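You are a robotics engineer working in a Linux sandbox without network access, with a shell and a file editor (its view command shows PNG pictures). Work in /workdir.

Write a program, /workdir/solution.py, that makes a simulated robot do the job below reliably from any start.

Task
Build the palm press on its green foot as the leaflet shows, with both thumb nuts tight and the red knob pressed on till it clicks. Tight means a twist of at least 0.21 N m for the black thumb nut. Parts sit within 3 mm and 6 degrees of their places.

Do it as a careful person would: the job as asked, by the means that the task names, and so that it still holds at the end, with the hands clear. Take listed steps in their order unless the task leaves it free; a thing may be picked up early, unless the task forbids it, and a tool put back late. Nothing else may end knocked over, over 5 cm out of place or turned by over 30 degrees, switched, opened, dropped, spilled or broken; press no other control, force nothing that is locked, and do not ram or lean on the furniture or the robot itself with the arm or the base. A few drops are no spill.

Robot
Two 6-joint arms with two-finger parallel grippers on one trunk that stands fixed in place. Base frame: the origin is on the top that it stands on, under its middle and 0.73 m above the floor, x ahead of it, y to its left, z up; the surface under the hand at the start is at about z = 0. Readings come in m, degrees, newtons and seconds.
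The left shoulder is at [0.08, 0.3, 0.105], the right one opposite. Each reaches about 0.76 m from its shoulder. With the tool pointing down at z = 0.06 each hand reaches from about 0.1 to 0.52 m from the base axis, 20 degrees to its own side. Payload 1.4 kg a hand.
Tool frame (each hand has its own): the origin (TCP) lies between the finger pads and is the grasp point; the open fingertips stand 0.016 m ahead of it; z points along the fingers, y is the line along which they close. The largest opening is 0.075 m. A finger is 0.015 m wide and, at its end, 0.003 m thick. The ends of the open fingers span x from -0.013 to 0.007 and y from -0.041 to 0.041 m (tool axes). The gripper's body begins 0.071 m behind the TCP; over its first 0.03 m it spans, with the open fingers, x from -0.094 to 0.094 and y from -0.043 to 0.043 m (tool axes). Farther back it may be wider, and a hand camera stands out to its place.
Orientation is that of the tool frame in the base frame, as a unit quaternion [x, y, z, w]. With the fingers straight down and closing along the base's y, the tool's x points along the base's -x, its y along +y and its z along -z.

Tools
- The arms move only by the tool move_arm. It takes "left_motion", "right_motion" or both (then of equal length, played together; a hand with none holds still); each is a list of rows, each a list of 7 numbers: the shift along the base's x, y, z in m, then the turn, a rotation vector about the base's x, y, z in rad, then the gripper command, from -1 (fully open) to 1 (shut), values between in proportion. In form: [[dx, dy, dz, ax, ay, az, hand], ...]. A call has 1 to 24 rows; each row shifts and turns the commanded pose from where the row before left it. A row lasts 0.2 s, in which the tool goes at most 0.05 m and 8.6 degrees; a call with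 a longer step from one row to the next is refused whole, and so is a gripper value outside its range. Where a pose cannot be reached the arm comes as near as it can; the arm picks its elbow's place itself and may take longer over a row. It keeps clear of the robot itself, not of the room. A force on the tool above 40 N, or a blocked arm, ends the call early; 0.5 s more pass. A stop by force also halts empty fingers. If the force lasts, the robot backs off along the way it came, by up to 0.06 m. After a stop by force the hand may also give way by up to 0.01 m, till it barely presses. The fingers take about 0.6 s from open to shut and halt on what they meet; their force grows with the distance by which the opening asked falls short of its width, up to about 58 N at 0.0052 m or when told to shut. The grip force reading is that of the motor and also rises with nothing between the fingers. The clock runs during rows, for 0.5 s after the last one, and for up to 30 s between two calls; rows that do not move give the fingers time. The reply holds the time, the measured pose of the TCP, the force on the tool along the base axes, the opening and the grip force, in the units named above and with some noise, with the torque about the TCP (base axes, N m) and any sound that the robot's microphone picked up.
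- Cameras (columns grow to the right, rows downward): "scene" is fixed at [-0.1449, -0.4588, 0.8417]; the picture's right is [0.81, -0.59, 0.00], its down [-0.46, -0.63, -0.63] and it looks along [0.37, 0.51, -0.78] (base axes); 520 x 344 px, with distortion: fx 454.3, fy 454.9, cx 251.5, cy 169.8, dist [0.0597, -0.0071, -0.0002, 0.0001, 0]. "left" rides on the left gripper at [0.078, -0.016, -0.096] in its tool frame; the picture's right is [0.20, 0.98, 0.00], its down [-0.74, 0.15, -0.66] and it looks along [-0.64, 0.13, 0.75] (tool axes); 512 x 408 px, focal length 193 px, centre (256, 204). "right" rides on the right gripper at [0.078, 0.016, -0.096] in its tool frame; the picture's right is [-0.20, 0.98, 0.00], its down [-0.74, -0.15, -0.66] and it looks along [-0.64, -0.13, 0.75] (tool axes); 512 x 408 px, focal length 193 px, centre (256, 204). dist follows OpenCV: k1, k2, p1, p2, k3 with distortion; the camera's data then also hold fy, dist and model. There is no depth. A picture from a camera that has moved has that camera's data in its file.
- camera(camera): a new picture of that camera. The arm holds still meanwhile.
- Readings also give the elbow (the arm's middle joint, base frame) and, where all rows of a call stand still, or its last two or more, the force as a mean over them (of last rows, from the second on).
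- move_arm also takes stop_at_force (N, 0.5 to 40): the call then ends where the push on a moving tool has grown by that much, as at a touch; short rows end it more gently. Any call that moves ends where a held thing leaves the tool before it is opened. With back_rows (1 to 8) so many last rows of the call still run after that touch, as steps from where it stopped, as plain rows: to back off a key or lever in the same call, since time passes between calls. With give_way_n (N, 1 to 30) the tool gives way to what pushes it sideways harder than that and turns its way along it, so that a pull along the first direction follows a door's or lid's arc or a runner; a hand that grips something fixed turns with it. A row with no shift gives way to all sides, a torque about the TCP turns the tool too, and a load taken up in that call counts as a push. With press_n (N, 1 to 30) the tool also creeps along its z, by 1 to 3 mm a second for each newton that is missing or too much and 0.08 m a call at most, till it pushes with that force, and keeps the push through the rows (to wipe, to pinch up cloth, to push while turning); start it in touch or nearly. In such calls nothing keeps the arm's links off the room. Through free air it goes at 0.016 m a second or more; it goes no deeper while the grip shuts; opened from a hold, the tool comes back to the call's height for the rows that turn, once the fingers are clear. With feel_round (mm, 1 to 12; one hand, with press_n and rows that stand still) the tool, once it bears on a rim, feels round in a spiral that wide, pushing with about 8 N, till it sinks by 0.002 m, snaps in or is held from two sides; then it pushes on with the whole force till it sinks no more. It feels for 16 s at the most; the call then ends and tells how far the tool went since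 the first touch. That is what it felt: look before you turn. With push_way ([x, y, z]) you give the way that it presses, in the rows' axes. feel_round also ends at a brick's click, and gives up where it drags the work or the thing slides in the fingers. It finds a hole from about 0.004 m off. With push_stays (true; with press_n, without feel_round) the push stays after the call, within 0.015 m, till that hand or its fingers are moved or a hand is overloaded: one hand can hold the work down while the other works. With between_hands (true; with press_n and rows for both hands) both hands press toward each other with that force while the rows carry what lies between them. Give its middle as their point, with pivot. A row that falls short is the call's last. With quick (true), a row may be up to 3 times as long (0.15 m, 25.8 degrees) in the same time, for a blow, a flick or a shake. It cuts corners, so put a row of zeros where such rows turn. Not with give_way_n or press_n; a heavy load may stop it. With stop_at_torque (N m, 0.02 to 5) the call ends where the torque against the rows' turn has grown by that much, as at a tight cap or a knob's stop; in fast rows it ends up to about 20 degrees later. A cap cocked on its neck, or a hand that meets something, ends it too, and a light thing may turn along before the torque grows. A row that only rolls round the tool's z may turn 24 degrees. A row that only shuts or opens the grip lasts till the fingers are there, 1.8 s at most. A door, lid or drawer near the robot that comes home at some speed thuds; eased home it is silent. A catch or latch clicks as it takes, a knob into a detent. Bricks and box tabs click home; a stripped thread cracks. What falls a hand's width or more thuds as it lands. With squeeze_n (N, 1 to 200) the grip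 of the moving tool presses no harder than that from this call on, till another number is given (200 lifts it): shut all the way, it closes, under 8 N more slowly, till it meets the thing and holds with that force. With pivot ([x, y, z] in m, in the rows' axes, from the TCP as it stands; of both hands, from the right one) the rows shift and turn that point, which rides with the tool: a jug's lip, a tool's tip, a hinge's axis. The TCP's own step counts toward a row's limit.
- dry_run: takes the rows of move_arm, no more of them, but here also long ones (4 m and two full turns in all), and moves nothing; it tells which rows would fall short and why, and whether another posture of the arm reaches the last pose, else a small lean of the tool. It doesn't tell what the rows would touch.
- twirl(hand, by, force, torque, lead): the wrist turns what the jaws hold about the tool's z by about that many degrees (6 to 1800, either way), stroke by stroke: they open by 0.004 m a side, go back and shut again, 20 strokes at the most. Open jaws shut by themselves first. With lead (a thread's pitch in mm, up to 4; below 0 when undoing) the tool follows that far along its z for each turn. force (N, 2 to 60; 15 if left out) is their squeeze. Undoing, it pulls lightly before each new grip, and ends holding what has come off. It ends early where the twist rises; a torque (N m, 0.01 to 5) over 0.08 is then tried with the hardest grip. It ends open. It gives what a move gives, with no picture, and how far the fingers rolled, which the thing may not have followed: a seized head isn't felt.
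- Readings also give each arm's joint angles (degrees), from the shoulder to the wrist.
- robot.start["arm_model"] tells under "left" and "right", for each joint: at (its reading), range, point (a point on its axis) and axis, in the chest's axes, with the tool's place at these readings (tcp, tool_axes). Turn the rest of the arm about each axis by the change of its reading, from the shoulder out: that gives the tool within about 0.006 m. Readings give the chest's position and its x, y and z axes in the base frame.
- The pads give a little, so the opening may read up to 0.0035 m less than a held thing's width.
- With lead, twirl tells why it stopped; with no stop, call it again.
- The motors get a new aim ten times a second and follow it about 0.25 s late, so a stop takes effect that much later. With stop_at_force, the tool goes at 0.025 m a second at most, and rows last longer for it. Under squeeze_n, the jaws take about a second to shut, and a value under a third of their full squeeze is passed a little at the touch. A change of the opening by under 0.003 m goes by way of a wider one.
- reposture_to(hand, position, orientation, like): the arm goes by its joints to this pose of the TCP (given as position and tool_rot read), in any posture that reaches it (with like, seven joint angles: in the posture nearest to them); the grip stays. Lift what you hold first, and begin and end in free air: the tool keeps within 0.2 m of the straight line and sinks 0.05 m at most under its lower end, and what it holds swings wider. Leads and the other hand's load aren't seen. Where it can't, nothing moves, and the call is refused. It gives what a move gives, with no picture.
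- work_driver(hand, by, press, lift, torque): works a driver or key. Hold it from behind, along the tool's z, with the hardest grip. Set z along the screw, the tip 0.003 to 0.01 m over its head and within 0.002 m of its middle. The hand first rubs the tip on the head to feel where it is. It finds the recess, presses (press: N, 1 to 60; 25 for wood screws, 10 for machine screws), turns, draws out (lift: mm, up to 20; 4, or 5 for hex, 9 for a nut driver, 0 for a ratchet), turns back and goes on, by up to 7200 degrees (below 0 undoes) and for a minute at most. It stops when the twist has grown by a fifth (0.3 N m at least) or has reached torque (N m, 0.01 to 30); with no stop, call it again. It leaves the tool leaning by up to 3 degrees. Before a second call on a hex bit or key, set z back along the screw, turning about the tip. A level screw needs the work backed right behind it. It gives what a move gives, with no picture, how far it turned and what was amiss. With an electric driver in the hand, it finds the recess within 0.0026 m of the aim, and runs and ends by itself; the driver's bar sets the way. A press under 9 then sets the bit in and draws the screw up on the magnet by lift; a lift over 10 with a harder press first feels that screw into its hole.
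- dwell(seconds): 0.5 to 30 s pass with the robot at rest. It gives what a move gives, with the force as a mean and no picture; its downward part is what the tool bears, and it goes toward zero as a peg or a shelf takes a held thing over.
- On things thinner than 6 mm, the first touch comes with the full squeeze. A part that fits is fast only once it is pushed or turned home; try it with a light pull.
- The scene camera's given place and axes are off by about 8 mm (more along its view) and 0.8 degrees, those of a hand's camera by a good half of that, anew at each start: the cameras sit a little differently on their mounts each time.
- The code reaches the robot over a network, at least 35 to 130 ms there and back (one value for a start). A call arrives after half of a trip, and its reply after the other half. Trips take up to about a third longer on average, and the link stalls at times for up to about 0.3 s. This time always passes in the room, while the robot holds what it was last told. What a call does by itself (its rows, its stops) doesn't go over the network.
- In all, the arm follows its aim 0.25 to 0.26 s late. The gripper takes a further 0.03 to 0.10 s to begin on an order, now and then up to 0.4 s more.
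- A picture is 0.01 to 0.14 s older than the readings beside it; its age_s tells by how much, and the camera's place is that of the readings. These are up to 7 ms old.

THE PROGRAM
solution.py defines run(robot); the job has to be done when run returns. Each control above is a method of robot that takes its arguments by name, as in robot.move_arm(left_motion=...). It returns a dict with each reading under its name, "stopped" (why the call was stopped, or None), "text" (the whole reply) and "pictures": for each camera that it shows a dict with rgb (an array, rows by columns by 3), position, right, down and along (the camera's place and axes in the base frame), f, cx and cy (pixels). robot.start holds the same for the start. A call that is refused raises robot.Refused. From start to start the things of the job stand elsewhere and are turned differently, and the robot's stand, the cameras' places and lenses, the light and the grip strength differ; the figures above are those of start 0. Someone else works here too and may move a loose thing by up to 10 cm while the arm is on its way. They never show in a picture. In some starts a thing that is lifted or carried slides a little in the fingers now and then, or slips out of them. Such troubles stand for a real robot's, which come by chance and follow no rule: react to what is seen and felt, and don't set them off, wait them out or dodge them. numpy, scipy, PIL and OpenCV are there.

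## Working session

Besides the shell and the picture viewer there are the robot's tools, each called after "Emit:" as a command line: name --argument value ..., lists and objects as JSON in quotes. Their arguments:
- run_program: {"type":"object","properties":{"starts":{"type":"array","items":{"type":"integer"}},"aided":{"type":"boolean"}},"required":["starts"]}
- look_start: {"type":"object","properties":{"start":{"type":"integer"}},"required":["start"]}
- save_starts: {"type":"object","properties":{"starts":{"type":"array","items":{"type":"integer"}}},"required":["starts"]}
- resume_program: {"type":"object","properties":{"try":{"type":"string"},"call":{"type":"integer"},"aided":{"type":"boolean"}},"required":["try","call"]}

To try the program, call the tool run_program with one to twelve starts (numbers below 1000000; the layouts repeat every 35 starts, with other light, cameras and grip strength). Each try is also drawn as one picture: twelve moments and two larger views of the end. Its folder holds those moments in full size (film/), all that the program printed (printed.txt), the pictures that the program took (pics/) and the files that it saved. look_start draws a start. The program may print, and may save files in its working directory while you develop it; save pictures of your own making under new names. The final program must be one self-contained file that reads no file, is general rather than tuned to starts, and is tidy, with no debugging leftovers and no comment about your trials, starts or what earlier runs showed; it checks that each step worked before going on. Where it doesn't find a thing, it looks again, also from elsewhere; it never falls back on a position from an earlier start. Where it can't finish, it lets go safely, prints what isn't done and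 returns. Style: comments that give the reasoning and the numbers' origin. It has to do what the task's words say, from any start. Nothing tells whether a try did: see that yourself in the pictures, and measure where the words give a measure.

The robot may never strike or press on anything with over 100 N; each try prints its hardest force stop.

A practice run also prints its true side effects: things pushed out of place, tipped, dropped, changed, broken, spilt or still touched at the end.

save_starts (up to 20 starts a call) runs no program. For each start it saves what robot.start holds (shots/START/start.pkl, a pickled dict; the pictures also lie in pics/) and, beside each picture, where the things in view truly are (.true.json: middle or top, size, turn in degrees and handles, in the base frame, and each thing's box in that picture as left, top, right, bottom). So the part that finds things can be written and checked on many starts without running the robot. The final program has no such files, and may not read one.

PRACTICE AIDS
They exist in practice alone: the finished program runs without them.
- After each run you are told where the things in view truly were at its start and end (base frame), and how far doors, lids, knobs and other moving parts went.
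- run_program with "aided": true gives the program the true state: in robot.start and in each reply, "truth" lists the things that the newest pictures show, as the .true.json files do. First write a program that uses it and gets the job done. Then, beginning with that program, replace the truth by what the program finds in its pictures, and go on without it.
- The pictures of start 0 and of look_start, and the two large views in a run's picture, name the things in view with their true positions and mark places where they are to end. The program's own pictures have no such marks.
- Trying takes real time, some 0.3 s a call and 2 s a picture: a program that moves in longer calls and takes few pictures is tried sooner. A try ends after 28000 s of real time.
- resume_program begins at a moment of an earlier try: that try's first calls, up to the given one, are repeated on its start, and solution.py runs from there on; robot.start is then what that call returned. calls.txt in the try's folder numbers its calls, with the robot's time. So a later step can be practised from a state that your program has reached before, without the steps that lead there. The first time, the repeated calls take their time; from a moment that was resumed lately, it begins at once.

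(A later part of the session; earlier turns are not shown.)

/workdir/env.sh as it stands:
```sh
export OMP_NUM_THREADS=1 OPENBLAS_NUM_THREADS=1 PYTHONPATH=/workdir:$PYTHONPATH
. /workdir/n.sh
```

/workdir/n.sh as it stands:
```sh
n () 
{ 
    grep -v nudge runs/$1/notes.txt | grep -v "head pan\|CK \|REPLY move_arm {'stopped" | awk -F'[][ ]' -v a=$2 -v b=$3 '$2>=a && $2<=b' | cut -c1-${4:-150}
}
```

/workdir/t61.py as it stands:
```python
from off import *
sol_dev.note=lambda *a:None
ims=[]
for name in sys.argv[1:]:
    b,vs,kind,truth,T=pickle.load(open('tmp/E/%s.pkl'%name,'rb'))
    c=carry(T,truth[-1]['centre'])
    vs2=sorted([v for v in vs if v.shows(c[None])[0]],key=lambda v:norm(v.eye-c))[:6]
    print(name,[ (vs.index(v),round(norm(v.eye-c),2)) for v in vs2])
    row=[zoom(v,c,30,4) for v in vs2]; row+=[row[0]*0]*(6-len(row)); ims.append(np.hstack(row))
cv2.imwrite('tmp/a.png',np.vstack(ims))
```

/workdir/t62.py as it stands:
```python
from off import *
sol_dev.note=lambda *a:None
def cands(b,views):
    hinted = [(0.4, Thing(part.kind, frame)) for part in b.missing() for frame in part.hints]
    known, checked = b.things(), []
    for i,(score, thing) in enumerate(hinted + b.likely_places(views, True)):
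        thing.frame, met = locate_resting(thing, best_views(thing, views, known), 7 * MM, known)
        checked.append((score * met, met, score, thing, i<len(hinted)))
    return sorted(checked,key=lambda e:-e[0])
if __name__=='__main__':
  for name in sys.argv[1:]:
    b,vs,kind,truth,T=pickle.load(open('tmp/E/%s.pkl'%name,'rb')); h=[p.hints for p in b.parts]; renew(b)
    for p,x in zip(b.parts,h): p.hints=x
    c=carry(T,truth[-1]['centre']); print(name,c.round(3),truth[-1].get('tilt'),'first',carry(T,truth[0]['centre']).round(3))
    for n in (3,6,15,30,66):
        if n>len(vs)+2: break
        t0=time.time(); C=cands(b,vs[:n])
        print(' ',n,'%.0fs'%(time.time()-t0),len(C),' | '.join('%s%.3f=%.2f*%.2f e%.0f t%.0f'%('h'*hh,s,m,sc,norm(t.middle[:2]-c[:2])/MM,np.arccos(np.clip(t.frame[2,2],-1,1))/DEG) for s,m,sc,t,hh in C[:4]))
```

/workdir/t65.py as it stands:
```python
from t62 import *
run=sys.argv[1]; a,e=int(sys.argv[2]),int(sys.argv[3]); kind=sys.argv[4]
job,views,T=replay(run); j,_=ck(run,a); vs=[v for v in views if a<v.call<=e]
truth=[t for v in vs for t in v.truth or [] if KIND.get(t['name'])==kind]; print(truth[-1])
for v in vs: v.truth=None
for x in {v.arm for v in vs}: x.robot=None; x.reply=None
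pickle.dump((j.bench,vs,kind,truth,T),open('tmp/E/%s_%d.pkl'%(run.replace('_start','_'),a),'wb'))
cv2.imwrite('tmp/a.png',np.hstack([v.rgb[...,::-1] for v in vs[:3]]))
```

Emit:
run_program --starts '[141,142,143,144,147,148,151,155,157,159]' --aided true

```text
start 141: the program ran to its end; ended at 2761 s after 1293 calls; force stops 0; side effects: pp bridge was dropped, not set down; pp ram was dropped, not set down; picture: runs/037_start141/film.png
truly, at the start (base frame, m): brass nest die middle [0.366, 0.085, 0.01], turned 47.0 degrees; spacer sleeve middle [0.144, 0.042, 0.038], turned -66.0 degrees; spacer sleeve middle [0.124, 0.106, 0.038], turned -23.0 degrees; green press bridge middle [0.184, -0.149, 0.012], turned -107.0 degrees; return spring middle [0.263, 0.004, 0.008], turned 74.0 degrees; steel ram middle [0.316, -0.026, 0.051], turned -81.0 degrees; black thumb nut middle [0.378, 0.241, 0.008], turned 60.0 degrees; black thumb nut middle [0.332, 0.145, 0.008], turned -8.0 degrees; red palm knob middle [0.208, -0.005, 0.016], turned -171.0 degrees; big plunger middle [0.337, 0.433, 0.016], turned -60.0 degrees; big plunger middle [0.299, 0.433, 0.016], turned -130.0 degrees; short steel spring coils middle [0.337, 0.477, 0.016], slid to 0.0 (shut 0.0, open 0.007); big plunger middle [0.261, 0.433, 0.016], turned 160.0 degrees; short steel spring middle [0.337, 0.477, 0.009], turned 90.0 degrees; spring and plunger holder middle [0.28, 0.455, 0.006], turned -90.0 degrees; ram holder middle [0.33, -0.105, 0.019], turned -90.0 degrees
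truly, at the end (base frame, m): brass nest die middle [0.229, 0.11, 0.02], turned -4.0 degrees; spacer sleeve middle [0.23, 0.06, 0.056], turned -76.0 degrees; spacer sleeve middle [0.23, 0.16, 0.056], turned -33.0 degrees; green press bridge middle [0.23, 0.111, 0.105], turned -90.0 degrees; return spring middle [0.231, 0.112, 0.117], turned 70.0 degrees; steel ram middle [0.23, 0.11, 0.107], turned -11.0 degrees; black thumb nut middle [0.23, 0.06, 0.124], turned 11.0 degrees; black thumb nut middle [0.23, 0.16, 0.124], turned -102.0 degrees; red palm knob middle [0.151, -0.008, 0.021], turned 48.0 degrees; big plunger middle [0.299, 0.433, 0.016], turned -130.0 degrees; big plunger middle [0.337, 0.433, 0.016], turned -60.0 degrees; big plunger middle [0.261, 0.433, 0.016], turned 160.0 degrees; big plunger middle [0.223, 0.433, 0.016], turned 90.0 degrees; short steel spring coils middle [0.337, 0.477, 0.016], slid to 0.0 (shut 0.0, open 0.007); spring and plunger holder middle [0.28, 0.455, 0.006], turned -90.0 degrees; short steel spring coils middle [0.261, 0.477, 0.016], slid to 0.0 (shut 0.0, open 0.007)
truly, parts that move: short steel spring coils slides from 0 (shut) to 7 (open) mm: 0 at the start, 0 to 0 on the way, 0 at the end; return spring coils slides from 0 (shut) to 14 (open) mm: 0 at the start, 0 to 1 on the way, 1 at the end

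start 142: the program ran to its end; ended at 3003 s after 1240 calls; force stops 0; side effects: none; picture: runs/037_start142/film.png
truly, at the start (base frame, m): brass nest die middle [0.446, 0.204, 0.01], turned 62.0 degrees; spacer sleeve middle [0.216, 0.094, 0.038], turned 55.0 degrees; spacer sleeve middle [0.394, 0.349, 0.038], turned -110.0 degrees; green press bridge middle [0.254, -0.248, 0.012], turned 114.0 degrees; return spring middle [0.378, 0.112, 0.008], turned 163.0 degrees; steel ram middle [0.451, 0.093, 0.051], turned -101.0 degrees; black thumb nut middle [0.354, -0.022, 0.008], turned -138.0 degrees; black thumb nut middle [0.231, 0.364, 0.008], turned -104.0 degrees; red palm knob middle [0.244, -0.033, 0.016], turned -18.0 degrees; big plunger middle [0.387, 0.433, 0.016], turned -60.0 degrees; big plunger middle [0.349, 0.433, 0.016], turned -130.0 degrees; big plunger middle [0.311, 0.433, 0.016], turned 160.0 degrees; return spring coils middle [0.378, 0.112, 0.023], slid to 0.0 (shut 0.0, open 0.014); spring and plunger holder middle [0.33, 0.455, 0.006], turned -90.0 degrees; short steel spring coils middle [0.387, 0.477, 0.016], slid to 0.0 (shut 0.0, open 0.007); big plunger middle [0.273, 0.433, 0.016], turned 90.0 degrees
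truly, at the end (base frame, m): brass nest die middle [0.279, 0.11, 0.02], turned -14.0 degrees; spacer sleeve middle [0.28, 0.16, 0.056], turned 116.0 degrees; spacer sleeve middle [0.279, 0.06, 0.056], turned -165.0 degrees; green press bridge middle [0.279, 0.11, 0.105], turned 90.0 degrees; return spring middle [0.28, 0.11, 0.117], turned -147.0 degrees; steel ram middle [0.175, 0.185, 0.011], turned 37.0 degrees; black thumb nut middle [0.28, 0.16, 0.124], turned 123.0 degrees; black thumb nut middle [0.28, 0.06, 0.124], turned -105.0 degrees; red palm knob middle [0.248, -0.036, 0.016], turned -19.0 degrees; return spring coils middle [0.28, 0.11, 0.132], slid to 0.0 (shut 0.0, open 0.014); big plunger middle [0.311, 0.433, 0.016], turned 160.0 degrees; big plunger middle [0.349, 0.433, 0.016], turned -130.0 degrees; big plunger middle [0.273, 0.433, 0.016], turned 90.0 degrees; big plunger middle [0.387, 0.433, 0.016], turned -60.0 degrees; short steel spring coils middle [0.311, 0.477, 0.016], slid to 0.0 (shut 0.0, open 0.007); spring and plunger holder middle [0.33, 0.455, 0.006], turned -90.0 degrees
truly, parts that move: return spring coils slides from 0 (shut) to 14 (open) mm: 0 at the start, 0 to 0.1 on the way, 0 at the end; short steel spring coils slides from 0 (shut) to 7 (open) mm: 0 at the start, 0 to 0 on the way, 0 at the end

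start 143: the program ran to its end; ended at 2632 s after 1037 calls; force stops 0; side effects: none; picture: runs/037_start143/film.png
truly, at the start (base frame, m): brass nest die middle [0.167, -0.069, 0.01], turned 137.0 degrees; spacer sleeve middle [0.386, -0.042, 0.038], turned 96.0 degrees; spacer sleeve middle [0.456, 0.336, 0.038], turned -4.0 degrees; green press bridge middle [0.248, -0.224, 0.012], turned 176.0 degrees; return spring middle [0.307, -0.16, 0.008], turned -37.0 degrees; steel ram middle [0.368, 0.137, 0.051], turned 127.0 degrees; black thumb nut middle [0.253, -0.092, 0.008], turned 121.0 degrees; black thumb nut middle [0.315, -0.101, 0.008], turned 174.0 degrees; red palm knob middle [0.431, 0.042, 0.016], turned -89.0 degrees; big plunger middle [0.387, 0.383, 0.016], turned -60.0 degrees; big plunger middle [0.349, 0.383, 0.016], turned -130.0 degrees; big plunger middle [0.311, 0.383, 0.016], turned 160.0 degrees; short steel spring coils middle [0.387, 0.427, 0.016], slid to 0.0 (shut 0.0, open 0.007); spring and plunger holder middle [0.33, 0.405, 0.006], turned -90.0 degrees; short steel spring coils middle [0.349, 0.427, 0.016], slid to 0.0 (shut 0.0, open 0.007); ram holder middle [0.38, -0.155, 0.019], turned -90.0 degrees
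truly, at the end (base frame, m): brass nest die middle [0.28, 0.059, 0.02], turned 1.0 degrees; spacer sleeve middle [0.28, 0.01, 0.056], turned 115.0 degrees; spacer sleeve middle [0.28, 0.111, 0.056], turned -35.0 degrees; green press bridge middle [0.281, 0.06, 0.105], turned -90.0 degrees; return spring middle [0.281, 0.061, 0.117], turned -13.0 degrees; steel ram middle [0.31, 0.096, 0.027], turned 131.0 degrees; black thumb nut middle [0.28, 0.01, 0.124], turned 131.0 degrees; black thumb nut middle [0.28, 0.11, 0.124], turned -131.0 degrees; red palm knob middle [0.431, 0.042, 0.016], turned -89.0 degrees; return spring coils middle [0.281, 0.061, 0.132], slid to 0.0 (shut 0.0, open 0.014); big plunger middle [0.311, 0.383, 0.016], turned 160.0 degrees; big plunger middle [0.349, 0.383, 0.016], turned -130.0 degrees; big plunger middle [0.273, 0.383, 0.016], turned 90.0 degrees; big plunger middle [0.387, 0.383, 0.016], turned -60.0 degrees; spring and plunger holder middle [0.33, 0.405, 0.006], turned -90.0 degrees; ram holder middle [0.382, -0.155, 0.019], turned -88.0 degrees
truly, parts that move: short steel spring coils slides from 0 (shut) to 7 (open) mm: 0 at the start, 0 to 0 on the way, 0 at the end; return spring coils slides from 0 (shut) to 14 (open) mm: 0 at the start, 0 to 0 on the way, 0 at the end

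start 144: the program ran to its end; ended at 2640 s after 1209 calls; force stops 0; side effects: none; picture: runs/037_start144/film.png
truly, at the start (base frame, m): brass nest die middle [0.331, 0.111, 0.01], turned 80.0 degrees; spacer sleeve middle [0.137, 0.055, 0.038], turned -13.0 degrees; spacer sleeve middle [0.338, -0.038, 0.038], turned 123.0 degrees; green press bridge middle [0.167, -0.037, 0.012], turned 150.0 degrees; return spring middle [0.416, -0.016, 0.008], turned 169.0 degrees; steel ram middle [0.309, -0.211, 0.051], turned -11.0 degrees; black thumb nut middle [0.101, 0.13, 0.008], turned -95.0 degrees; black thumb nut middle [0.481, 0.263, 0.008], turned -14.0 degrees; red palm knob middle [0.252, -0.192, 0.016], turned 175.0 degrees; big plunger middle [0.387, 0.333, 0.016], turned -60.0 degrees; big plunger middle [0.349, 0.333, 0.016], turned -130.0 degrees; short steel spring coils middle [0.387, 0.377, 0.016], slid to 0.0 (shut 0.0, open 0.007); short steel spring middle [0.387, 0.377, 0.009], turned 90.0 degrees; big plunger middle [0.311, 0.333, 0.016], turned 160.0 degrees; short steel spring coils middle [0.349, 0.377, 0.016], slid to 0.0 (shut 0.0, open 0.007); ram holder middle [0.38, -0.205, 0.019], turned -90.0 degrees
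truly, at the end (base frame, m): brass nest die middle [0.161, 0.311, 0.01], turned -28.0 degrees; spacer sleeve middle [0.28, -0.04, 0.056], turned -60.0 degrees; spacer sleeve middle [0.191, -0.044, 0.026], turned -22.0 degrees; green press bridge middle [0.167, -0.037, 0.012], turned 150.0 degrees; return spring middle [0.416, -0.016, 0.008], turned 169.0 degrees; steel ram middle [0.309, -0.211, 0.051], turned -11.0 degrees; black thumb nut middle [0.101, 0.13, 0.008], turned -95.0 degrees; black thumb nut middle [0.481, 0.263, 0.008], turned -14.0 degrees; red palm knob middle [0.252, -0.192, 0.016], turned 175.0 degrees; return spring coils middle [0.416, -0.016, 0.023], slid to 0.0 (shut 0.0, open 0.014); big plunger middle [0.311, 0.333, 0.016], turned 160.0 degrees; big plunger middle [0.349, 0.333, 0.016], turned -130.0 degrees; big plunger middle [0.273, 0.333, 0.016], turned 90.0 degrees; big plunger middle [0.387, 0.333, 0.016], turned -60.0 degrees; short steel spring coils middle [0.311, 0.377, 0.016], slid to 0.0 (shut 0.0, open 0.007); short steel spring coils middle [0.273, 0.377, 0.016], slid to 0.0 (shut 0.0, open 0.007)
truly, parts that move: short steel spring coils slides from 0 (shut) to 7 (open) mm: 0 at the start, 0 to 0 on the way, 0 at the end; return spring coils slides from 0 (shut) to 14 (open) mm: 0 at the start, 0 to 0 on the way, 0 at the end

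start 147: the program ran to its end; ended at 3418 s after 1266 calls; force stops 0; side effects: none; picture: runs/037_start147/film.png
truly, at the start (base frame, m): brass nest die middle [0.284, -0.155, 0.01], turned -115.0 degrees; spacer sleeve middle [0.301, 0.087, 0.038], turned -129.0 degrees; spacer sleeve middle [0.21, 0.139, 0.038], turned -89.0 degrees; green press bridge middle [0.372, -0.359, 0.012], turned 178.0 degrees; return spring middle [0.37, -0.07, 0.008], turned -101.0 degrees; steel ram middle [0.382, -0.124, 0.051], turned -131.0 degrees; black thumb nut middle [0.178, -0.025, 0.008], turned -109.0 degrees; black thumb nut middle [0.388, 0.17, 0.008], turned 143.0 degrees; red palm knob middle [0.136, -0.186, 0.016], turned 68.0 degrees; big plunger middle [0.387, 0.283, 0.016], turned -60.0 degrees; short steel spring coils middle [0.387, 0.327, 0.016], slid to 0.0 (shut 0.0, open 0.007); ram holder middle [0.38, -0.255, 0.019], turned -90.0 degrees; big plunger middle [0.349, 0.283, 0.016], turned -130.0 degrees; short steel spring middle [0.387, 0.327, 0.009], turned 90.0 degrees; short steel spring coils middle [0.349, 0.327, 0.016], slid to 0.0 (shut 0.0, open 0.007); short steel spring middle [0.349, 0.327, 0.009], turned 90.0 degrees
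truly, at the end (base frame, m): brass nest die middle [0.39, -0.239, 0.01], turned -47.0 degrees; spacer sleeve middle [0.28, -0.09, 0.056], turned -152.0 degrees; spacer sleeve middle [0.28, 0.011, 0.056], turned -102.0 degrees; green press bridge middle [0.353, -0.169, 0.018], turned -151.0 degrees; return spring middle [0.37, -0.07, 0.008], turned -101.0 degrees; steel ram middle [0.382, -0.124, 0.051], turned -131.0 degrees; black thumb nut middle [0.178, -0.025, 0.008], turned -109.0 degrees; black thumb nut middle [0.388, 0.17, 0.008], turned 143.0 degrees; red palm knob middle [0.136, -0.186, 0.016], turned 68.0 degrees; ram holder middle [0.389, -0.283, 0.019], turned -70.0 degrees; return spring coils middle [0.37, -0.07, 0.023], slid to 0.0 (shut 0.0, open 0.014); palm press leaflet middle [0.553, -0.062, 0.133], turned -95.0 degrees; big plunger middle [0.311, 0.283, 0.016], turned 160.0 degrees; big plunger middle [0.349, 0.283, 0.016], turned -130.0 degrees; big plunger middle [0.387, 0.283, 0.016], turned -60.0 degrees; spring and plunger holder middle [0.33, 0.305, 0.006], turned -90.0 degrees
truly, parts that move: short steel spring coils slides from 0 (shut) to 7 (open) mm: 0 at the start, 0 to 0 on the way, 0 at the end; return spring coils slides from 0 (shut) to 14 (open) mm: 0 at the start, 0 to 0 on the way, 0 at the end

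start 148: the program ran to its end; ended at 2799 s after 1098 calls; force stops 0; side effects: none; picture: runs/037_start148/film.png
truly, at the start (base frame, m): brass nest die middle [0.373, 0.118, 0.01], turned 60.0 degrees; spacer sleeve middle [0.205, 0.373, 0.038], turned 146.0 degrees; spacer sleeve middle [0.268, 0.157, 0.038], turned 159.0 degrees; green press bridge middle [0.118, 0.091, 0.012], turned -113.0 degrees; return spring middle [0.274, -0.205, 0.008], turned -59.0 degrees; steel ram middle [0.394, -0.022, 0.051], turned -61.0 degrees; black thumb nut middle [0.401, 0.265, 0.008], turned -53.0 degrees; black thumb nut middle [0.275, 0.322, 0.008], turned -102.0 degrees; red palm knob middle [0.336, -0.179, 0.016], turned -42.0 degrees; big plunger middle [0.387, 0.383, 0.016], turned -60.0 degrees; big plunger middle [0.349, 0.383, 0.016], turned -130.0 degrees; big plunger middle [0.311, 0.383, 0.016], turned 160.0 degrees; short steel spring coils middle [0.387, 0.427, 0.016], slid to 0.0 (shut 0.0, open 0.007); spring and plunger holder middle [0.33, 0.405, 0.006], turned -90.0 degrees; short steel spring coils middle [0.349, 0.427, 0.016], slid to 0.0 (shut 0.0, open 0.007); short steel spring middle [0.349, 0.427, 0.009], turned 90.0 degrees
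truly, at the end (base frame, m): brass nest die middle [0.28, 0.06, 0.02], turned -163.0 degrees; spacer sleeve middle [0.28, 0.011, 0.056], turned 15.0 degrees; green press bridge middle [0.28, 0.06, 0.105], turned -90.0 degrees; return spring middle [0.28, 0.06, 0.117], turned 49.0 degrees; steel ram middle [0.274, -0.039, 0.021], turned 179.0 degrees; black thumb nut middle [0.28, 0.01, 0.124], turned -105.0 degrees; black thumb nut middle [0.28, 0.11, 0.124], turned -92.0 degrees; red palm knob middle [0.336, -0.179, 0.016], turned -42.0 degrees; return spring coils middle [0.28, 0.06, 0.132], slid to 0.0 (shut 0.0, open 0.014); big plunger middle [0.311, 0.383, 0.016], turned 160.0 degrees; big plunger middle [0.349, 0.383, 0.016], turned -130.0 degrees; big plunger middle [0.273, 0.383, 0.016], turned 90.0 degrees; big plunger middle [0.387, 0.383, 0.016], turned -60.0 degrees; spring and plunger holder middle [0.33, 0.405, 0.006], turned -90.0 degrees; palm press leaflet middle [0.566, 0.126, 0.133], turned -86.0 degrees; ram holder middle [0.367, -0.059, 0.019], turned -120.0 degrees
truly, parts that move: short steel spring coils slides from 0 (shut) to 7 (open) mm: 0 at the start, 0 to 0 on the way, 0 at the end; return spring coils slides from 0 (shut) to 14 (open) mm: 0 at the start, 0 to 0.2 on the way, 0 at the end

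start 151: the program ran to its end; ended at 2701 s after 1354 calls; force stops 0; side effects: none; picture: runs/037_start151/film.png
truly, at the start (base frame, m): brass nest die middle [0.147, 0.18, 0.01], turned 144.0 degrees; spacer sleeve middle [0.291, 0.165, 0.038], turned -49.0 degrees; spacer sleeve middle [0.284, 0.273, 0.038], turned -147.0 degrees; green press bridge middle [0.235, -0.101, 0.012], turned 65.0 degrees; return spring middle [0.107, -0.035, 0.008], turned -79.0 degrees; steel ram middle [0.11, 0.048, 0.051], turned -74.0 degrees; black thumb nut middle [0.371, 0.217, 0.008], turned 142.0 degrees; black thumb nut middle [0.328, 0.111, 0.008], turned 133.0 degrees; red palm knob middle [0.108, -0.17, 0.016], turned 33.0 degrees; big plunger middle [0.337, 0.383, 0.016], turned -60.0 degrees; big plunger middle [0.299, 0.383, 0.016], turned -130.0 degrees; short steel spring coils middle [0.337, 0.427, 0.016], slid to 0.0 (shut 0.0, open 0.007); short steel spring middle [0.337, 0.427, 0.009], turned 90.0 degrees; ram holder middle [0.33, -0.155, 0.019], turned -90.0 degrees; short steel spring coils middle [0.299, 0.427, 0.016], slid to 0.0 (shut 0.0, open 0.007); spring and plunger holder middle [0.28, 0.405, 0.006], turned -90.0 degrees
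truly, at the end (base frame, m): brass nest die middle [-0.066, 0.201, 0.013], turned -177.0 degrees; spacer sleeve middle [0.23, 0.109, 0.056], turned -41.0 degrees; spacer sleeve middle [0.231, 0.01, 0.056], turned 128.0 degrees; green press bridge middle [0.231, 0.06, 0.105], turned -90.0 degrees; return spring middle [0.23, 0.06, 0.117], turned -105.0 degrees; steel ram middle [0.231, 0.061, 0.107], turned -56.0 degrees; black thumb nut middle [0.23, 0.11, 0.124], turned -49.0 degrees; black thumb nut middle [0.23, 0.01, 0.124], turned 132.0 degrees; red palm knob middle [0.108, -0.17, 0.016], turned 33.0 degrees; spring and plunger holder middle [0.28, 0.405, 0.006], turned -90.0 degrees; ram holder middle [0.33, -0.16, 0.019], turned -86.0 degrees; set of cord locks leaflet middle [0.494, 0.6, 0.133], turned -90.0 degrees
truly, parts that move: short steel spring coils slides from 0 (shut) to 7 (open) mm: 0 at the start, 0 to 0 on the way, 0 at the end; return spring coils slides from 0 (shut) to 14 (open) mm: 0 at the start, 0 to 1.2 on the way, 1 at the end

start 155: the program ran to its end; ended at 848 s after 604 calls; force stops 0; side effects: none; picture: runs/037_start155/film.png
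truly, at the start (base frame, m): brass nest die middle [0.349, 0.226, 0.01], turned -63.0 degrees; spacer sleeve middle [0.396, -0.006, 0.038], turned 71.0 degrees; spacer sleeve middle [0.264, -0.036, 0.038], turned -176.0 degrees; green press bridge middle [0.156, -0.031, 0.012], turned -50.0 degrees; return spring middle [0.297, -0.163, 0.008], turned -82.0 degrees; steel ram middle [0.225, -0.168, 0.051], turned 38.0 degrees; black thumb nut middle [0.27, 0.179, 0.008], turned 132.0 degrees; black thumb nut middle [0.223, 0.283, 0.008], turned -122.0 degrees; red palm knob middle [0.332, -0.065, 0.016], turned -135.0 degrees; big plunger middle [0.387, 0.383, 0.016], turned -60.0 degrees; big plunger middle [0.349, 0.383, 0.016], turned -130.0 degrees; big plunger middle [0.311, 0.383, 0.016], turned 160.0 degrees; short steel spring coils middle [0.387, 0.427, 0.016], slid to 0.0 (shut 0.0, open 0.007); short steel spring middle [0.387, 0.427, 0.009], turned 90.0 degrees; spring and plunger holder middle [0.33, 0.405, 0.006], turned -90.0 degrees; short steel spring coils middle [0.349, 0.427, 0.016], slid to 0.0 (shut 0.0, open 0.007)
truly, at the end (base frame, m): brass nest die middle [0.28, 0.06, 0.02], turned 115.0 degrees; spacer sleeve middle [0.28, 0.011, 0.056], turned 61.0 degrees; spacer sleeve middle [0.28, 0.11, 0.056], turned -156.0 degrees; green press bridge middle [0.141, 0.037, 0.068], turned -103.0 degrees; return spring middle [0.297, -0.163, 0.008], turned -82.0 degrees; steel ram middle [0.225, -0.168, 0.051], turned 38.0 degrees; black thumb nut middle [0.27, 0.179, 0.008], turned 132.0 degrees; black thumb nut middle [0.223, 0.283, 0.008], turned -122.0 degrees; red palm knob middle [0.332, -0.065, 0.016], turned -135.0 degrees; big plunger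 middle [0.311, 0.383, 0.016], turned 160.0 degrees; big plunger middle [0.349, 0.383, 0.016], turned -130.0 degrees; big plunger middle [0.273, 0.383, 0.016], turned 90.0 degrees; big plunger middle [0.387, 0.383, 0.016], turned -60.0 degrees; return spring coils middle [0.297, -0.163, 0.023], slid to 0.0 (shut 0.0, open 0.014); spring and plunger holder middle [0.33, 0.405, 0.006], turned -90.0 degrees; palm press leaflet middle [0.549, 0.119, 0.133], turned -91.0 degrees
truly, parts that move: short steel spring coils slides from 0 (shut) to 7 (open) mm: 0 at the start, 0 to 0 on the way, 0 at the end; return spring coils slides from 0 (shut) to 14 (open) mm: 0 at the start, 0 to 0 on the way, 0 at the end

start 157: the program ran to its end; ended at 2097 s after 1032 calls; force stops 0; side effects: pp bridge was dropped, not set down; pp ram was dropped, not set down; pp die was dropped, not set down; picture: runs/037_start157/film.png
truly, at the start (base frame, m): brass nest die middle [0.151, 0.11, 0.01], turned 92.0 degrees; spacer sleeve middle [0.104, -0.021, 0.038], turned 67.0 degrees; spacer sleeve middle [0.434, 0.037, 0.038], turned 175.0 degrees; green press bridge middle [0.4, -0.461, 0.012], turned 21.0 degrees; return spring middle [0.151, -0.196, 0.008], turned 62.0 degrees; steel ram middle [0.366, -0.266, 0.051], turned 77.0 degrees; black thumb nut middle [0.363, 0.018, 0.008], turned -157.0 degrees; red palm knob middle [0.41, -0.124, 0.016], turned 138.0 degrees; short steel spring coils middle [0.387, 0.227, 0.016], slid to 0.0 (shut 0.0, open 0.007); ram holder middle [0.38, -0.355, 0.019], turned -90.0 degrees; short steel spring middle [0.387, 0.227, 0.009], turned 90.0 degrees; short steel spring coils middle [0.349, 0.227, 0.016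], slid to 0.0 (shut 0.0, open 0.007); short steel spring middle [0.349, 0.227, 0.009], turned 90.0 degrees; short steel spring coils middle [0.311, 0.227, 0.016], slid to 0.0 (shut 0.0, open 0.007); big plunger middle [0.387, 0.183, 0.016], turned -60.0 degrees; short steel spring middle [0.311, 0.227, 0.009], turned 90.0 degrees
truly, at the end (base frame, m): brass nest die middle [0.28, -0.14, 0.02], turned -118.0 degrees; spacer sleeve middle [0.28, -0.09, 0.056], turned 89.0 degrees; spacer sleeve middle [0.28, -0.19, 0.056], turned 165.0 degrees; green press bridge middle [0.279, -0.14, 0.105], turned -90.0 degrees; return spring middle [0.279, -0.14, 0.117], turned 127.0 degrees; steel ram middle [0.279, -0.14, 0.106], turned -79.0 degrees; black thumb nut middle [0.28, -0.19, 0.124], turned -136.0 degrees; black thumb nut middle [0.28, -0.09, 0.124], turned 95.0 degrees; red palm knob middle [0.279, -0.14, 0.162], turned 18.0 degrees; return spring coils middle [0.279, -0.14, 0.13], slid to 0.0012 (shut 0.0, open 0.014); ram holder middle [0.38, -0.355, 0.019], turned -90.0 degrees; set of cord locks leaflet middle [0.544, 0.4, 0.133], turned -90.0 degrees; big plunger middle [0.311, 0.183, 0.016], turned 160.0 degrees; big plunger middle [0.349, 0.183, 0.016], turned -130.0 degrees; big plunger middle [0.273, 0.183, 0.016], turned 90.0 degrees; spring and plunger holder middle [0.33, 0.205, 0.006], turned -90.0 degrees
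truly, parts that move: short steel spring coils slides from 0 (shut) to 7 (open) mm: 0 at the start, 0 to 0 on the way, 0 at the end; return spring coils slides from 0 (shut) to 14 (open) mm: 0 at the start, 0 to 4.1 on the way, 1.2 at the end

start 159: the program ran to its end; ended at 1625 s after 836 calls; force stops 0; side effects: none; picture: runs/037_start159/film.png
truly, at the start (base frame, m): brass nest die middle [0.303, 0.176, 0.01], turned -73.0 degrees; spacer sleeve middle [0.227, 0.229, 0.038], turned -160.0 degrees; spacer sleeve middle [0.287, 0.243, 0.038], turned 53.0 degrees; green press bridge middle [0.212, -0.155, 0.012], turned 84.0 degrees; return spring middle [0.24, -0.02, 0.008], turned 116.0 degrees; steel ram middle [0.304, -0.043, 0.051], turned -44.0 degrees; black thumb nut middle [0.136, 0.103, 0.008], turned 153.0 degrees; black thumb nut middle [0.116, 0.18, 0.008], turned -168.0 degrees; red palm knob middle [0.107, -0.041, 0.016], turned -13.0 degrees; big plunger middle [0.337, 0.433, 0.016], turned -60.0 degrees; big plunger middle [0.299, 0.433, 0.016], turned -130.0 degrees; short steel spring coils middle [0.337, 0.477, 0.016], slid to 0.0 (shut 0.0, open 0.007); big plunger middle [0.261, 0.433, 0.016], turned 160.0 degrees; short steel spring middle [0.337, 0.477, 0.009], turned 90.0 degrees; ram holder middle [0.33, -0.105, 0.019], turned -90.0 degrees; spring and plunger holder middle [0.28, 0.455, 0.006], turned -90.0 degrees
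truly, at the end (base frame, m): brass nest die middle [0.23, 0.11, 0.02], turned -59.0 degrees; spacer sleeve middle [0.23, 0.06, 0.056], turned 138.0 degrees; green press bridge middle [0.23, 0.11, 0.105], turned 90.0 degrees; return spring middle [0.231, 0.11, 0.117], turned 125.0 degrees; steel ram middle [0.23, 0.109, 0.106], turned -16.0 degrees; black thumb nut middle [0.23, 0.06, 0.124], turned -159.0 degrees; black thumb nut middle [0.23, 0.16, 0.124], turned 156.0 degrees; red palm knob middle [0.23, 0.109, 0.162], turned -65.0 degrees; return spring coils middle [0.231, 0.11, 0.13], slid to 0.0012 (shut 0.0, open 0.014); big plunger middle [0.337, 0.433, 0.016], turned -60.0 degrees; big plunger middle [0.261, 0.433, 0.016], turned 160.0 degrees; ram holder middle [0.33, -0.105, 0.019], turned -90.0 degrees; spring and plunger holder middle [0.28, 0.455, 0.006], turned -90.0 degrees; palm press leaflet middle [0.543, 0.091, 0.133], turned -85.0 degrees
truly, parts that move: short steel spring coils slides from 0 (shut) to 7 (open) mm: 0 at the start, 0 to 0 on the way, 0 at the end; return spring coils slides from 0 (shut) to 14 (open) mm: 0 at the start, 0 to 2.2 on the way, 1.2 at the end
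```

```bash
cd /workdir && . ./env.sh && pgrep -f t70; cat tmp/t70.out | cut -c1-100; for r in 141 142 143 144 147; do echo == $r; grep "FORCED\|HOPELESS\|sighted\|TROUBLE\|LEAN\|END" runs/037_start$r/notes.txt | grep -v "forced drop\|sighted spring" | cut -c1-120 | sed 's/  */ /g;s/0\./\./g' | tail -22; done
```

```text
ModuleNotFoundError: No module named 'cv2'
== 141
[91 130s] sighted ram [ .319 -.027 .049] 1.000 .350 .512 34
[91 130s] sighted sleeve [.126 .107 .037] 1.000 .368 .449 34
[91 130s] sighted die [.37 .085 .01 ] 1.000 .470 .333 34
[196 312s] FORCED DROP bridge [.24 .014 .146] 14 23
[228 391s] sighted bridge [.326 .058 .023] .985 .469 .323 6
[247 447s] FORCED DROP bridge [.272 .098 .156] 11 17
[268 479s] sighted bridge [.336 .058 .013] 1.000 .531 .423 3
[334 589s] TROUBLE the nut is not where it was expected
[349 610s] sighted nut [.357 .145 .007] 1.000 .457 .506 3
[419 702s] FORCED DROP ram [.3 .033 .081] 5 17
[440 735s] sighted ram [.295 .026 .05 ] 1.000 .401 .454 3
[456 784s] FORCED DROP ram [.291 .05 .134] 5 14
[490 865s] sighted ram [.286 .044 .05 ] 1.000 .309 .414 6
[520 954s] FORCED DROP ram [.293 .057 .127] 5 15
[613 1247s] sighted ram [ .303 -.065 .01 ] .100 .218 .313 18
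[791 1709s] TROUBLE the knob is not where it was expected
[820 1762s] sighted knob [ .152 -.003 .018] .508 .299 .296 6
[829 1782s] TROUBLE the knob is not where it was expected
[970 2064s] sighted knob [ .152 -.003 .018] .508 .212 .280 27
[977 2080s] TROUBLE the knob is not where it was expected
[1290 2745s] HOPELESS the knob is nowhere to be seen within reach
[1293 2761s] END real 4897.103 cpu 1016.572
== 142
[448 669s] FORCED DROP ram [.352 .093 .113] 9 18
[481 739s] sighted ram [.474 .034 .01 ] .098 .300 .366 6
[520 816s] FORCED DROP ram [.184 .025 .064] 12 28
[538 842s] sighted ram [ .174 -.032 .011] .099 .321 .322 3
[553 874s] FORCED DROP ram [.211 .061 .085] 9 24
[573 904s] sighted ram [.173 .185 .011] .100 .351 .345 3
[582 934s] TROUBLE the left hand does not get where it is sent
[591 944s] TROUBLE the left hand does not get where it is sent
[600 955s] TROUBLE the left hand does not get where it is sent
[609 966s] TROUBLE the left hand does not get where it is sent
[618 976s] TROUBLE the left hand does not get where it is sent
[620 979s] TROUBLE the ram seems to be where no hand can get at it
[650 1041s] sighted ram [.173 .186 .012] .100 .327 .280 6
[650 1041s] TROUBLE the ram seems to be where no hand can get at it
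[727 1283s] sighted ram [.49 .005 .014] .017 .232 .348 15
[727 1283s] TROUBLE the ram seems to be where no hand can get at it
[839 1650s] sighted ram [.173 .185 .011] .100 .406 .158 21
[839 1650s] TROUBLE the ram seems to be where no hand can get at it
[917 1882s] sighted ram [ .491 -.072 .014] .018 .211 .373 15
[917 1882s] TROUBLE the ram seems to be where no hand can get at it
[1238 2969s] HOPELESS the ram is nowhere to be seen within reach
[1240 3003s] END real 5483.372 cpu 142.491
== 143
[91 127s] sighted nut [ .317 -.098 .007] 1.000 .594 .525 34
[91 127s] sighted knob [.433 .046 .016] 1.000 .532 .555 34
[91 127s] sighted bridge [ .25 -.221 .012] 1.000 .531 .397 34
[91 127s] sighted ram [.371 .141 .049] 1.000 .409 .507 34
[91 127s] sighted sleeve [ .388 -.038 .037] 1.000 .444 .427 34
[91 127s] sighted sleeve [.459 .339 .037] 1.000 .386 .440 34
[91 127s] sighted die [ .169 -.066 .01 ] 1.000 .434 .267 34
[107 167s] TROUBLE the die is not seen in the fingers
[108 168s] TROUBLE right arm: stopped in row 1 (right hand): the held thing left the tool; the commanded pose is now the
[125 191s] sighted die [ .172 -.05 .01 ] 1.000 .415 .279 3
[238 353s] FORCED DROP bridge [ .287 -.152 .058] 9 31
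[256 381s] sighted bridge [ .275 -.143 .021] .995 .453 .362 3
[277 438s] FORCED DROP bridge [ .283 -.117 .086] 3 19
[297 471s] sighted bridge [ .301 -.114 .022] .988 .461 .413 3
[366 580s] TROUBLE the nut is not where it was expected
[381 603s] sighted nut [ .321 -.073 .007] 1.000 .456 .469 3
[441 684s] TROUBLE the spring is not where it was expected
[558 922s] TROUBLE left arm: stopped in row 9 (left hand): the held thing left the tool; the commanded pose is now the m
[726 1480s] sighted ram [ .484 -.065 .01 ] .099 .163 .351 33
[726 1480s] TROUBLE the ram seems to be where no hand can get at it
[1035 2596s] HOPELESS the ram is nowhere to be seen within reach
[1037 2632s] END real 4877.139 cpu 1236.505
== 144
[246 450s] TROUBLE the die seems to be where no hand can get at it
[392 756s] sighted die [.147 .309 .009] 1.000 .424 .137 30
[392 756s] TROUBLE the die seems to be where no hand can get at it
[703 1399s] HOPELESS the die is nowhere to be seen within reach
[718 1426s] FORCED DROP sleeve [ .277 -.046 .146] 8 11
[750 1488s] sighted sleeve [.117 .084 .038] 1.000 .245 .379 6
[784 1558s] TROUBLE the sleeve is not where it was expected
[832 1669s] sighted sleeve [ .472 -.076 .024] .243 .267 .298 9
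[840 1704s] TROUBLE the sleeve is not where it was expected
[901 1846s] sighted sleeve [.074 .177 .025] -.352 .458 .276 12
[910 1874s] TROUBLE the sleeve is not where it was expected
[968 2013s] sighted sleeve [.46 .106 .011] .000 .314 .270 12
[968 2013s] TROUBLE the sleeve seems to be where no hand can get at it
[1046 2229s] sighted sleeve [.013 .229 .022] -.349 .297 .241 15
[1046 2229s] TROUBLE the sleeve seems to be where no hand can get at it
[1133 2452s] sighted sleeve [.44 .371 .015] .039 .310 .248 18
[1133 2452s] TROUBLE the sleeve seems to be where no hand can get at it
[1162 2537s] sighted sleeve [ .485 -.23 .026] .426 .413 .328 6
[1171 2561s] TROUBLE the sleeve is not where it was expected
[1201 2622s] sighted sleeve [.159 .041 .038] 1.000 .292 .310 6
[1207 2637s] TROUBLE the sleeve is not where it was expected
[1209 2640s] END real 4281.791 cpu 845.361
== 147
[92 126s] sighted sleeve [.31 .072 .038] 1.000 .382 .430 34
[92 126s] sighted die [ .282 -.169 .01 ] 1.000 .437 .334 34
[107 166s] FORCED DROP die [ .287 -.134 .147] 9 24
[439 787s] HOPELESS the die is nowhere to be seen within reach
[455 813s] FORCED DROP sleeve [.31 .061 .096] 3 18
[476 844s] sighted sleeve [.306 .057 .038] 1.000 .361 .378 3
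[548 950s] FORCED DROP bridge [ .375 -.246 .089] 12 32
[580 1029s] sighted bridge [ .347 -.188 .011] -1.000 .257 .374 6
[586 1065s] TROUBLE the bridge is not where it was expected
[657 1297s] sighted bridge [ .346 -.186 .012] 1.000 .246 .304 15
[667 1338s] TROUBLE the bridge was missed by the fingers
[739 1561s] sighted bridge [ .348 -.186 .018] .002 .439 .160 15
[739 1561s] TROUBLE the bridge seems to be where no hand can get at it
[827 1859s] sighted bridge [ .256 -.04 .014] 1.000 .417 .183 18
[827 1859s] TROUBLE the bridge seems to be where no hand can get at it
[858 1958s] sighted bridge [ .256 -.04 .013] 1.000 .334 .280 6
[858 1958s] TROUBLE the bridge seems to be where no hand can get at it
[965 2327s] sighted bridge [ .256 -.038 .014] 1.000 .329 .196 21
[965 2327s] TROUBLE the bridge seems to be where no hand can get at it
[1264 3386s] sighted bridge [ .347 -.187 .018] -.001 .432 .113 60
[1264 3386s] TROUBLE the bridge seems to be where no hand can get at it
[1266 3418s] END real 6776.107 cpu 2414.937
```

```bash
cd /workdir && . ./env.sh && cat >> n.sh <<'EOF'
ev () { grep "FORCED\|HOPELESS\|sighted\|TROUBLE\|LEAN" runs/$1/notes.txt | awk -F'[][ ]' -v a=${2:-100} -v b=${3:-9999} '$2>=a && $2<=b' | grep -v "forced drop\|sighted spring" | cut -c1-100 | sed 's/  */ /g;s/0\./\./g;s/ [0-9]*s\]/]/'; }
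EOF
. ./n.sh; ev 037_start144 100 250; for r in 148 151 155 157 159; do echo == $r; ev 037_start$r; done
```

```text
[113] sighted die [.316 .174 .01 ] 1.000 .454 .308 3
[135] FORCED DROP die [.289 .088 .149] 9 22
[187] sighted die [.144 .309 .01 ] 1.000 .409 .237 9
[187] TROUBLE the die seems to be where no hand can get at it
[202] sighted die [.146 .308 .01 ] 1.000 .421 .280 3
[202] TROUBLE the die seems to be where no hand can get at it
[246] sighted die [.147 .309 .009] 1.000 .436 .196 9
[246] TROUBLE the die seems to be where no hand can get at it
== 148
[108] TROUBLE the die is not seen in the fingers
[109] TROUBLE left arm: stopped in row 1 (left hand): the held thing left the tool; the command
[126] sighted die [.393 .102 .01 ] 1.000 .423 .287 3
[224] FORCED DROP bridge [.199 .054 .094] 8 17
[243] sighted bridge [.197 .059 .013] 1.000 .529 .430 3
[261] FORCED DROP bridge [.206 .062 .114] 4 12
[282] sighted bridge [.204 .052 .012] 1.000 .408 .396 3
[450] FORCED DROP ram [.296 .043 .166] 13 17
[542] sighted ram [ .443 -.008 .011] .101 .287 .323 18
[580] FORCED DROP ram [.179 .006 .069] 11 26
[633] sighted ram [ .274 -.143 .01 ] .099 .258 .322 9
[647] FORCED DROP ram [ .281 -.121 .1 ] 10 24
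[795] sighted ram [.471 .044 .011] .017 .182 .323 30
[795] TROUBLE the ram seems to be where no hand can get at it
[1096] HOPELESS the ram is nowhere to be seen within reach
== 151
[106] TROUBLE left arm: stopped in row 8 (left hand): the held thing left the tool; the command
[423] HOPELESS the die is nowhere to be seen within reach
[439] FORCED DROP sleeve [.26 .067 .131] 10 17
[457] sighted sleeve [.305 .07 .019] .247 .408 .340 3
[535] FORCED DROP bridge [ .234 -.059 .141] 8 19
[553] sighted bridge [ .262 -.071 .024] .984 .439 .346 3
[569] LEAN
[569] FORCED DROP bridge [ .265 -.021 .143] 8 16
[587] sighted bridge [ .346 -.06 .019] -.001 .366 .341 3
[672] FORCED DROP nut [.223 .014 .142] 21 22
[690] sighted nut [ .245 -.066 .007] 1.000 .446 .521 3
[794] TROUBLE the nut does not go in
[887] FORCED DROP ram [.147 .044 .096] 5 15
[907] sighted ram [.145 .05 .05 ] 1.000 .312 .484 3
[927] FORCED DROP ram [.155 .045 .094] 3 13
[949] sighted ram [.151 .051 .051] 1.000 .400 .448 3
[1013] FORCED DROP ram [.221 .066 .153] 12 13
[1043] sighted ram [.224 .065 .107] 1.000 .267 .400 6
[1351] HOPELESS the spring is nowhere to be seen within reach
== 155
[105] FORCED DROP die [.28 .062 .061] 35 38
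[123] sighted die [.279 .058 .02 ] 1.000 .407 .400 3
[199] FORCED DROP bridge [.252 .032 .145] 12 17
[218] sighted bridge [ .188 -.025 .019] .001 .470 .331 3
[602] HOPELESS too many tries have failed
== 157
[105] FORCED DROP die [ .289 -.122 .147] 22 30
[194] sighted die [ .469 -.001 .01 ] 1.000 .338 .254 18
[306] FORCED DROP bridge [ .409 -.375 .06 ] 6 29
[324] sighted bridge [ .437 -.423 .012] -1.000 .509 .431 3
[368] FORCED DROP bridge [.151 .064 .268] 8 107
[387] sighted bridge [.345 .069 .012] 1.000 .463 .391 3
[521] FORCED DROP ram [ .338 -.198 .144] 8 16
[565] sighted ram [ .347 -.243 .011] .099 .249 .331 9
[579] FORCED DROP ram [ .29 -.145 .179] 14 23
[638] sighted ram [ .421 -.104 .011] .099 .332 .239 12
[659] TROUBLE the knob is not where it was expected
[716] sighted knob [ .471 -.093 .019] .508 .277 .284 12
[771] TROUBLE the ram has moved
[785] FORCED DROP ram [ .232 -.069 .125] 20 30
[817] sighted ram [.322 .066 .011] .100 .250 .400 6
[976] TROUBLE the ram does not seem to sit right
[993] sighted ram [ .281 -.14 .107] 1.000 .276 .400 3
== 159
[106] FORCED DROP die [.237 .105 .119] 10 16
[125] sighted die [.19 .12 .028] 1.000 .361 .357 3
[172] FORCED DROP sleeve [.271 .122 .094] 10 19
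[192] sighted sleeve [.333 .142 .011] -.000 .488 .416 3
[264] FORCED DROP bridge [.227 .109 .141] 22 23
[282] sighted bridge [.23 .108 .106] 1.000 .428 .400 3
[298] FORCED DROP nut [.196 .08 .152] 9 14
[319] sighted nut [.153 .158 .007] 1.000 .465 .517 3
[434] FORCED DROP ram [.284 .019 .099] 6 17
[454] sighted ram [.279 .013 .05 ] 1.000 .351 .408 3
[484] FORCED DROP ram [.273 .044 .165] 7 15
[518] sighted ram [.31 .081 .011] .100 .303 .287 6
[587] FORCED DROP ram [.307 .15 .122] 14 36
[631] sighted ram [.397 .202 .012] .055 .242 .358 9
[660] TROUBLE the ram is not where it was expected
[677] sighted ram [ .436 -.036 .018] -.092 .458 .255 3
[694] TROUBLE the ram was missed by the fingers
[756] sighted ram [ .16 -.109 .01 ] .099 .272 .329 12
```

```bash
cd /workdir && . ./env.sh && rm -f tmp/E/032_71_837.pkl; python3 t65.py 037_start143 566 1035 ram; python3 t65.py 037_start148 655 1096 ram; python3 t65.py 037_start147 115 439 die; python3 t65.py 037_start141 795 820 knob; python3 t65.py 037_start147 556 580 bridge;  python3 t65.py 037_start144 726 750 sleeve; sed -i 's/zoom(v,c,30,4)/zoom(v,c,60,2)/;s/^    print.*//' t61.py; python3 t61.py 037_143_566 037_148_655 037_147_115 037_141_795 037_147_556
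```

```text
(no output)
```

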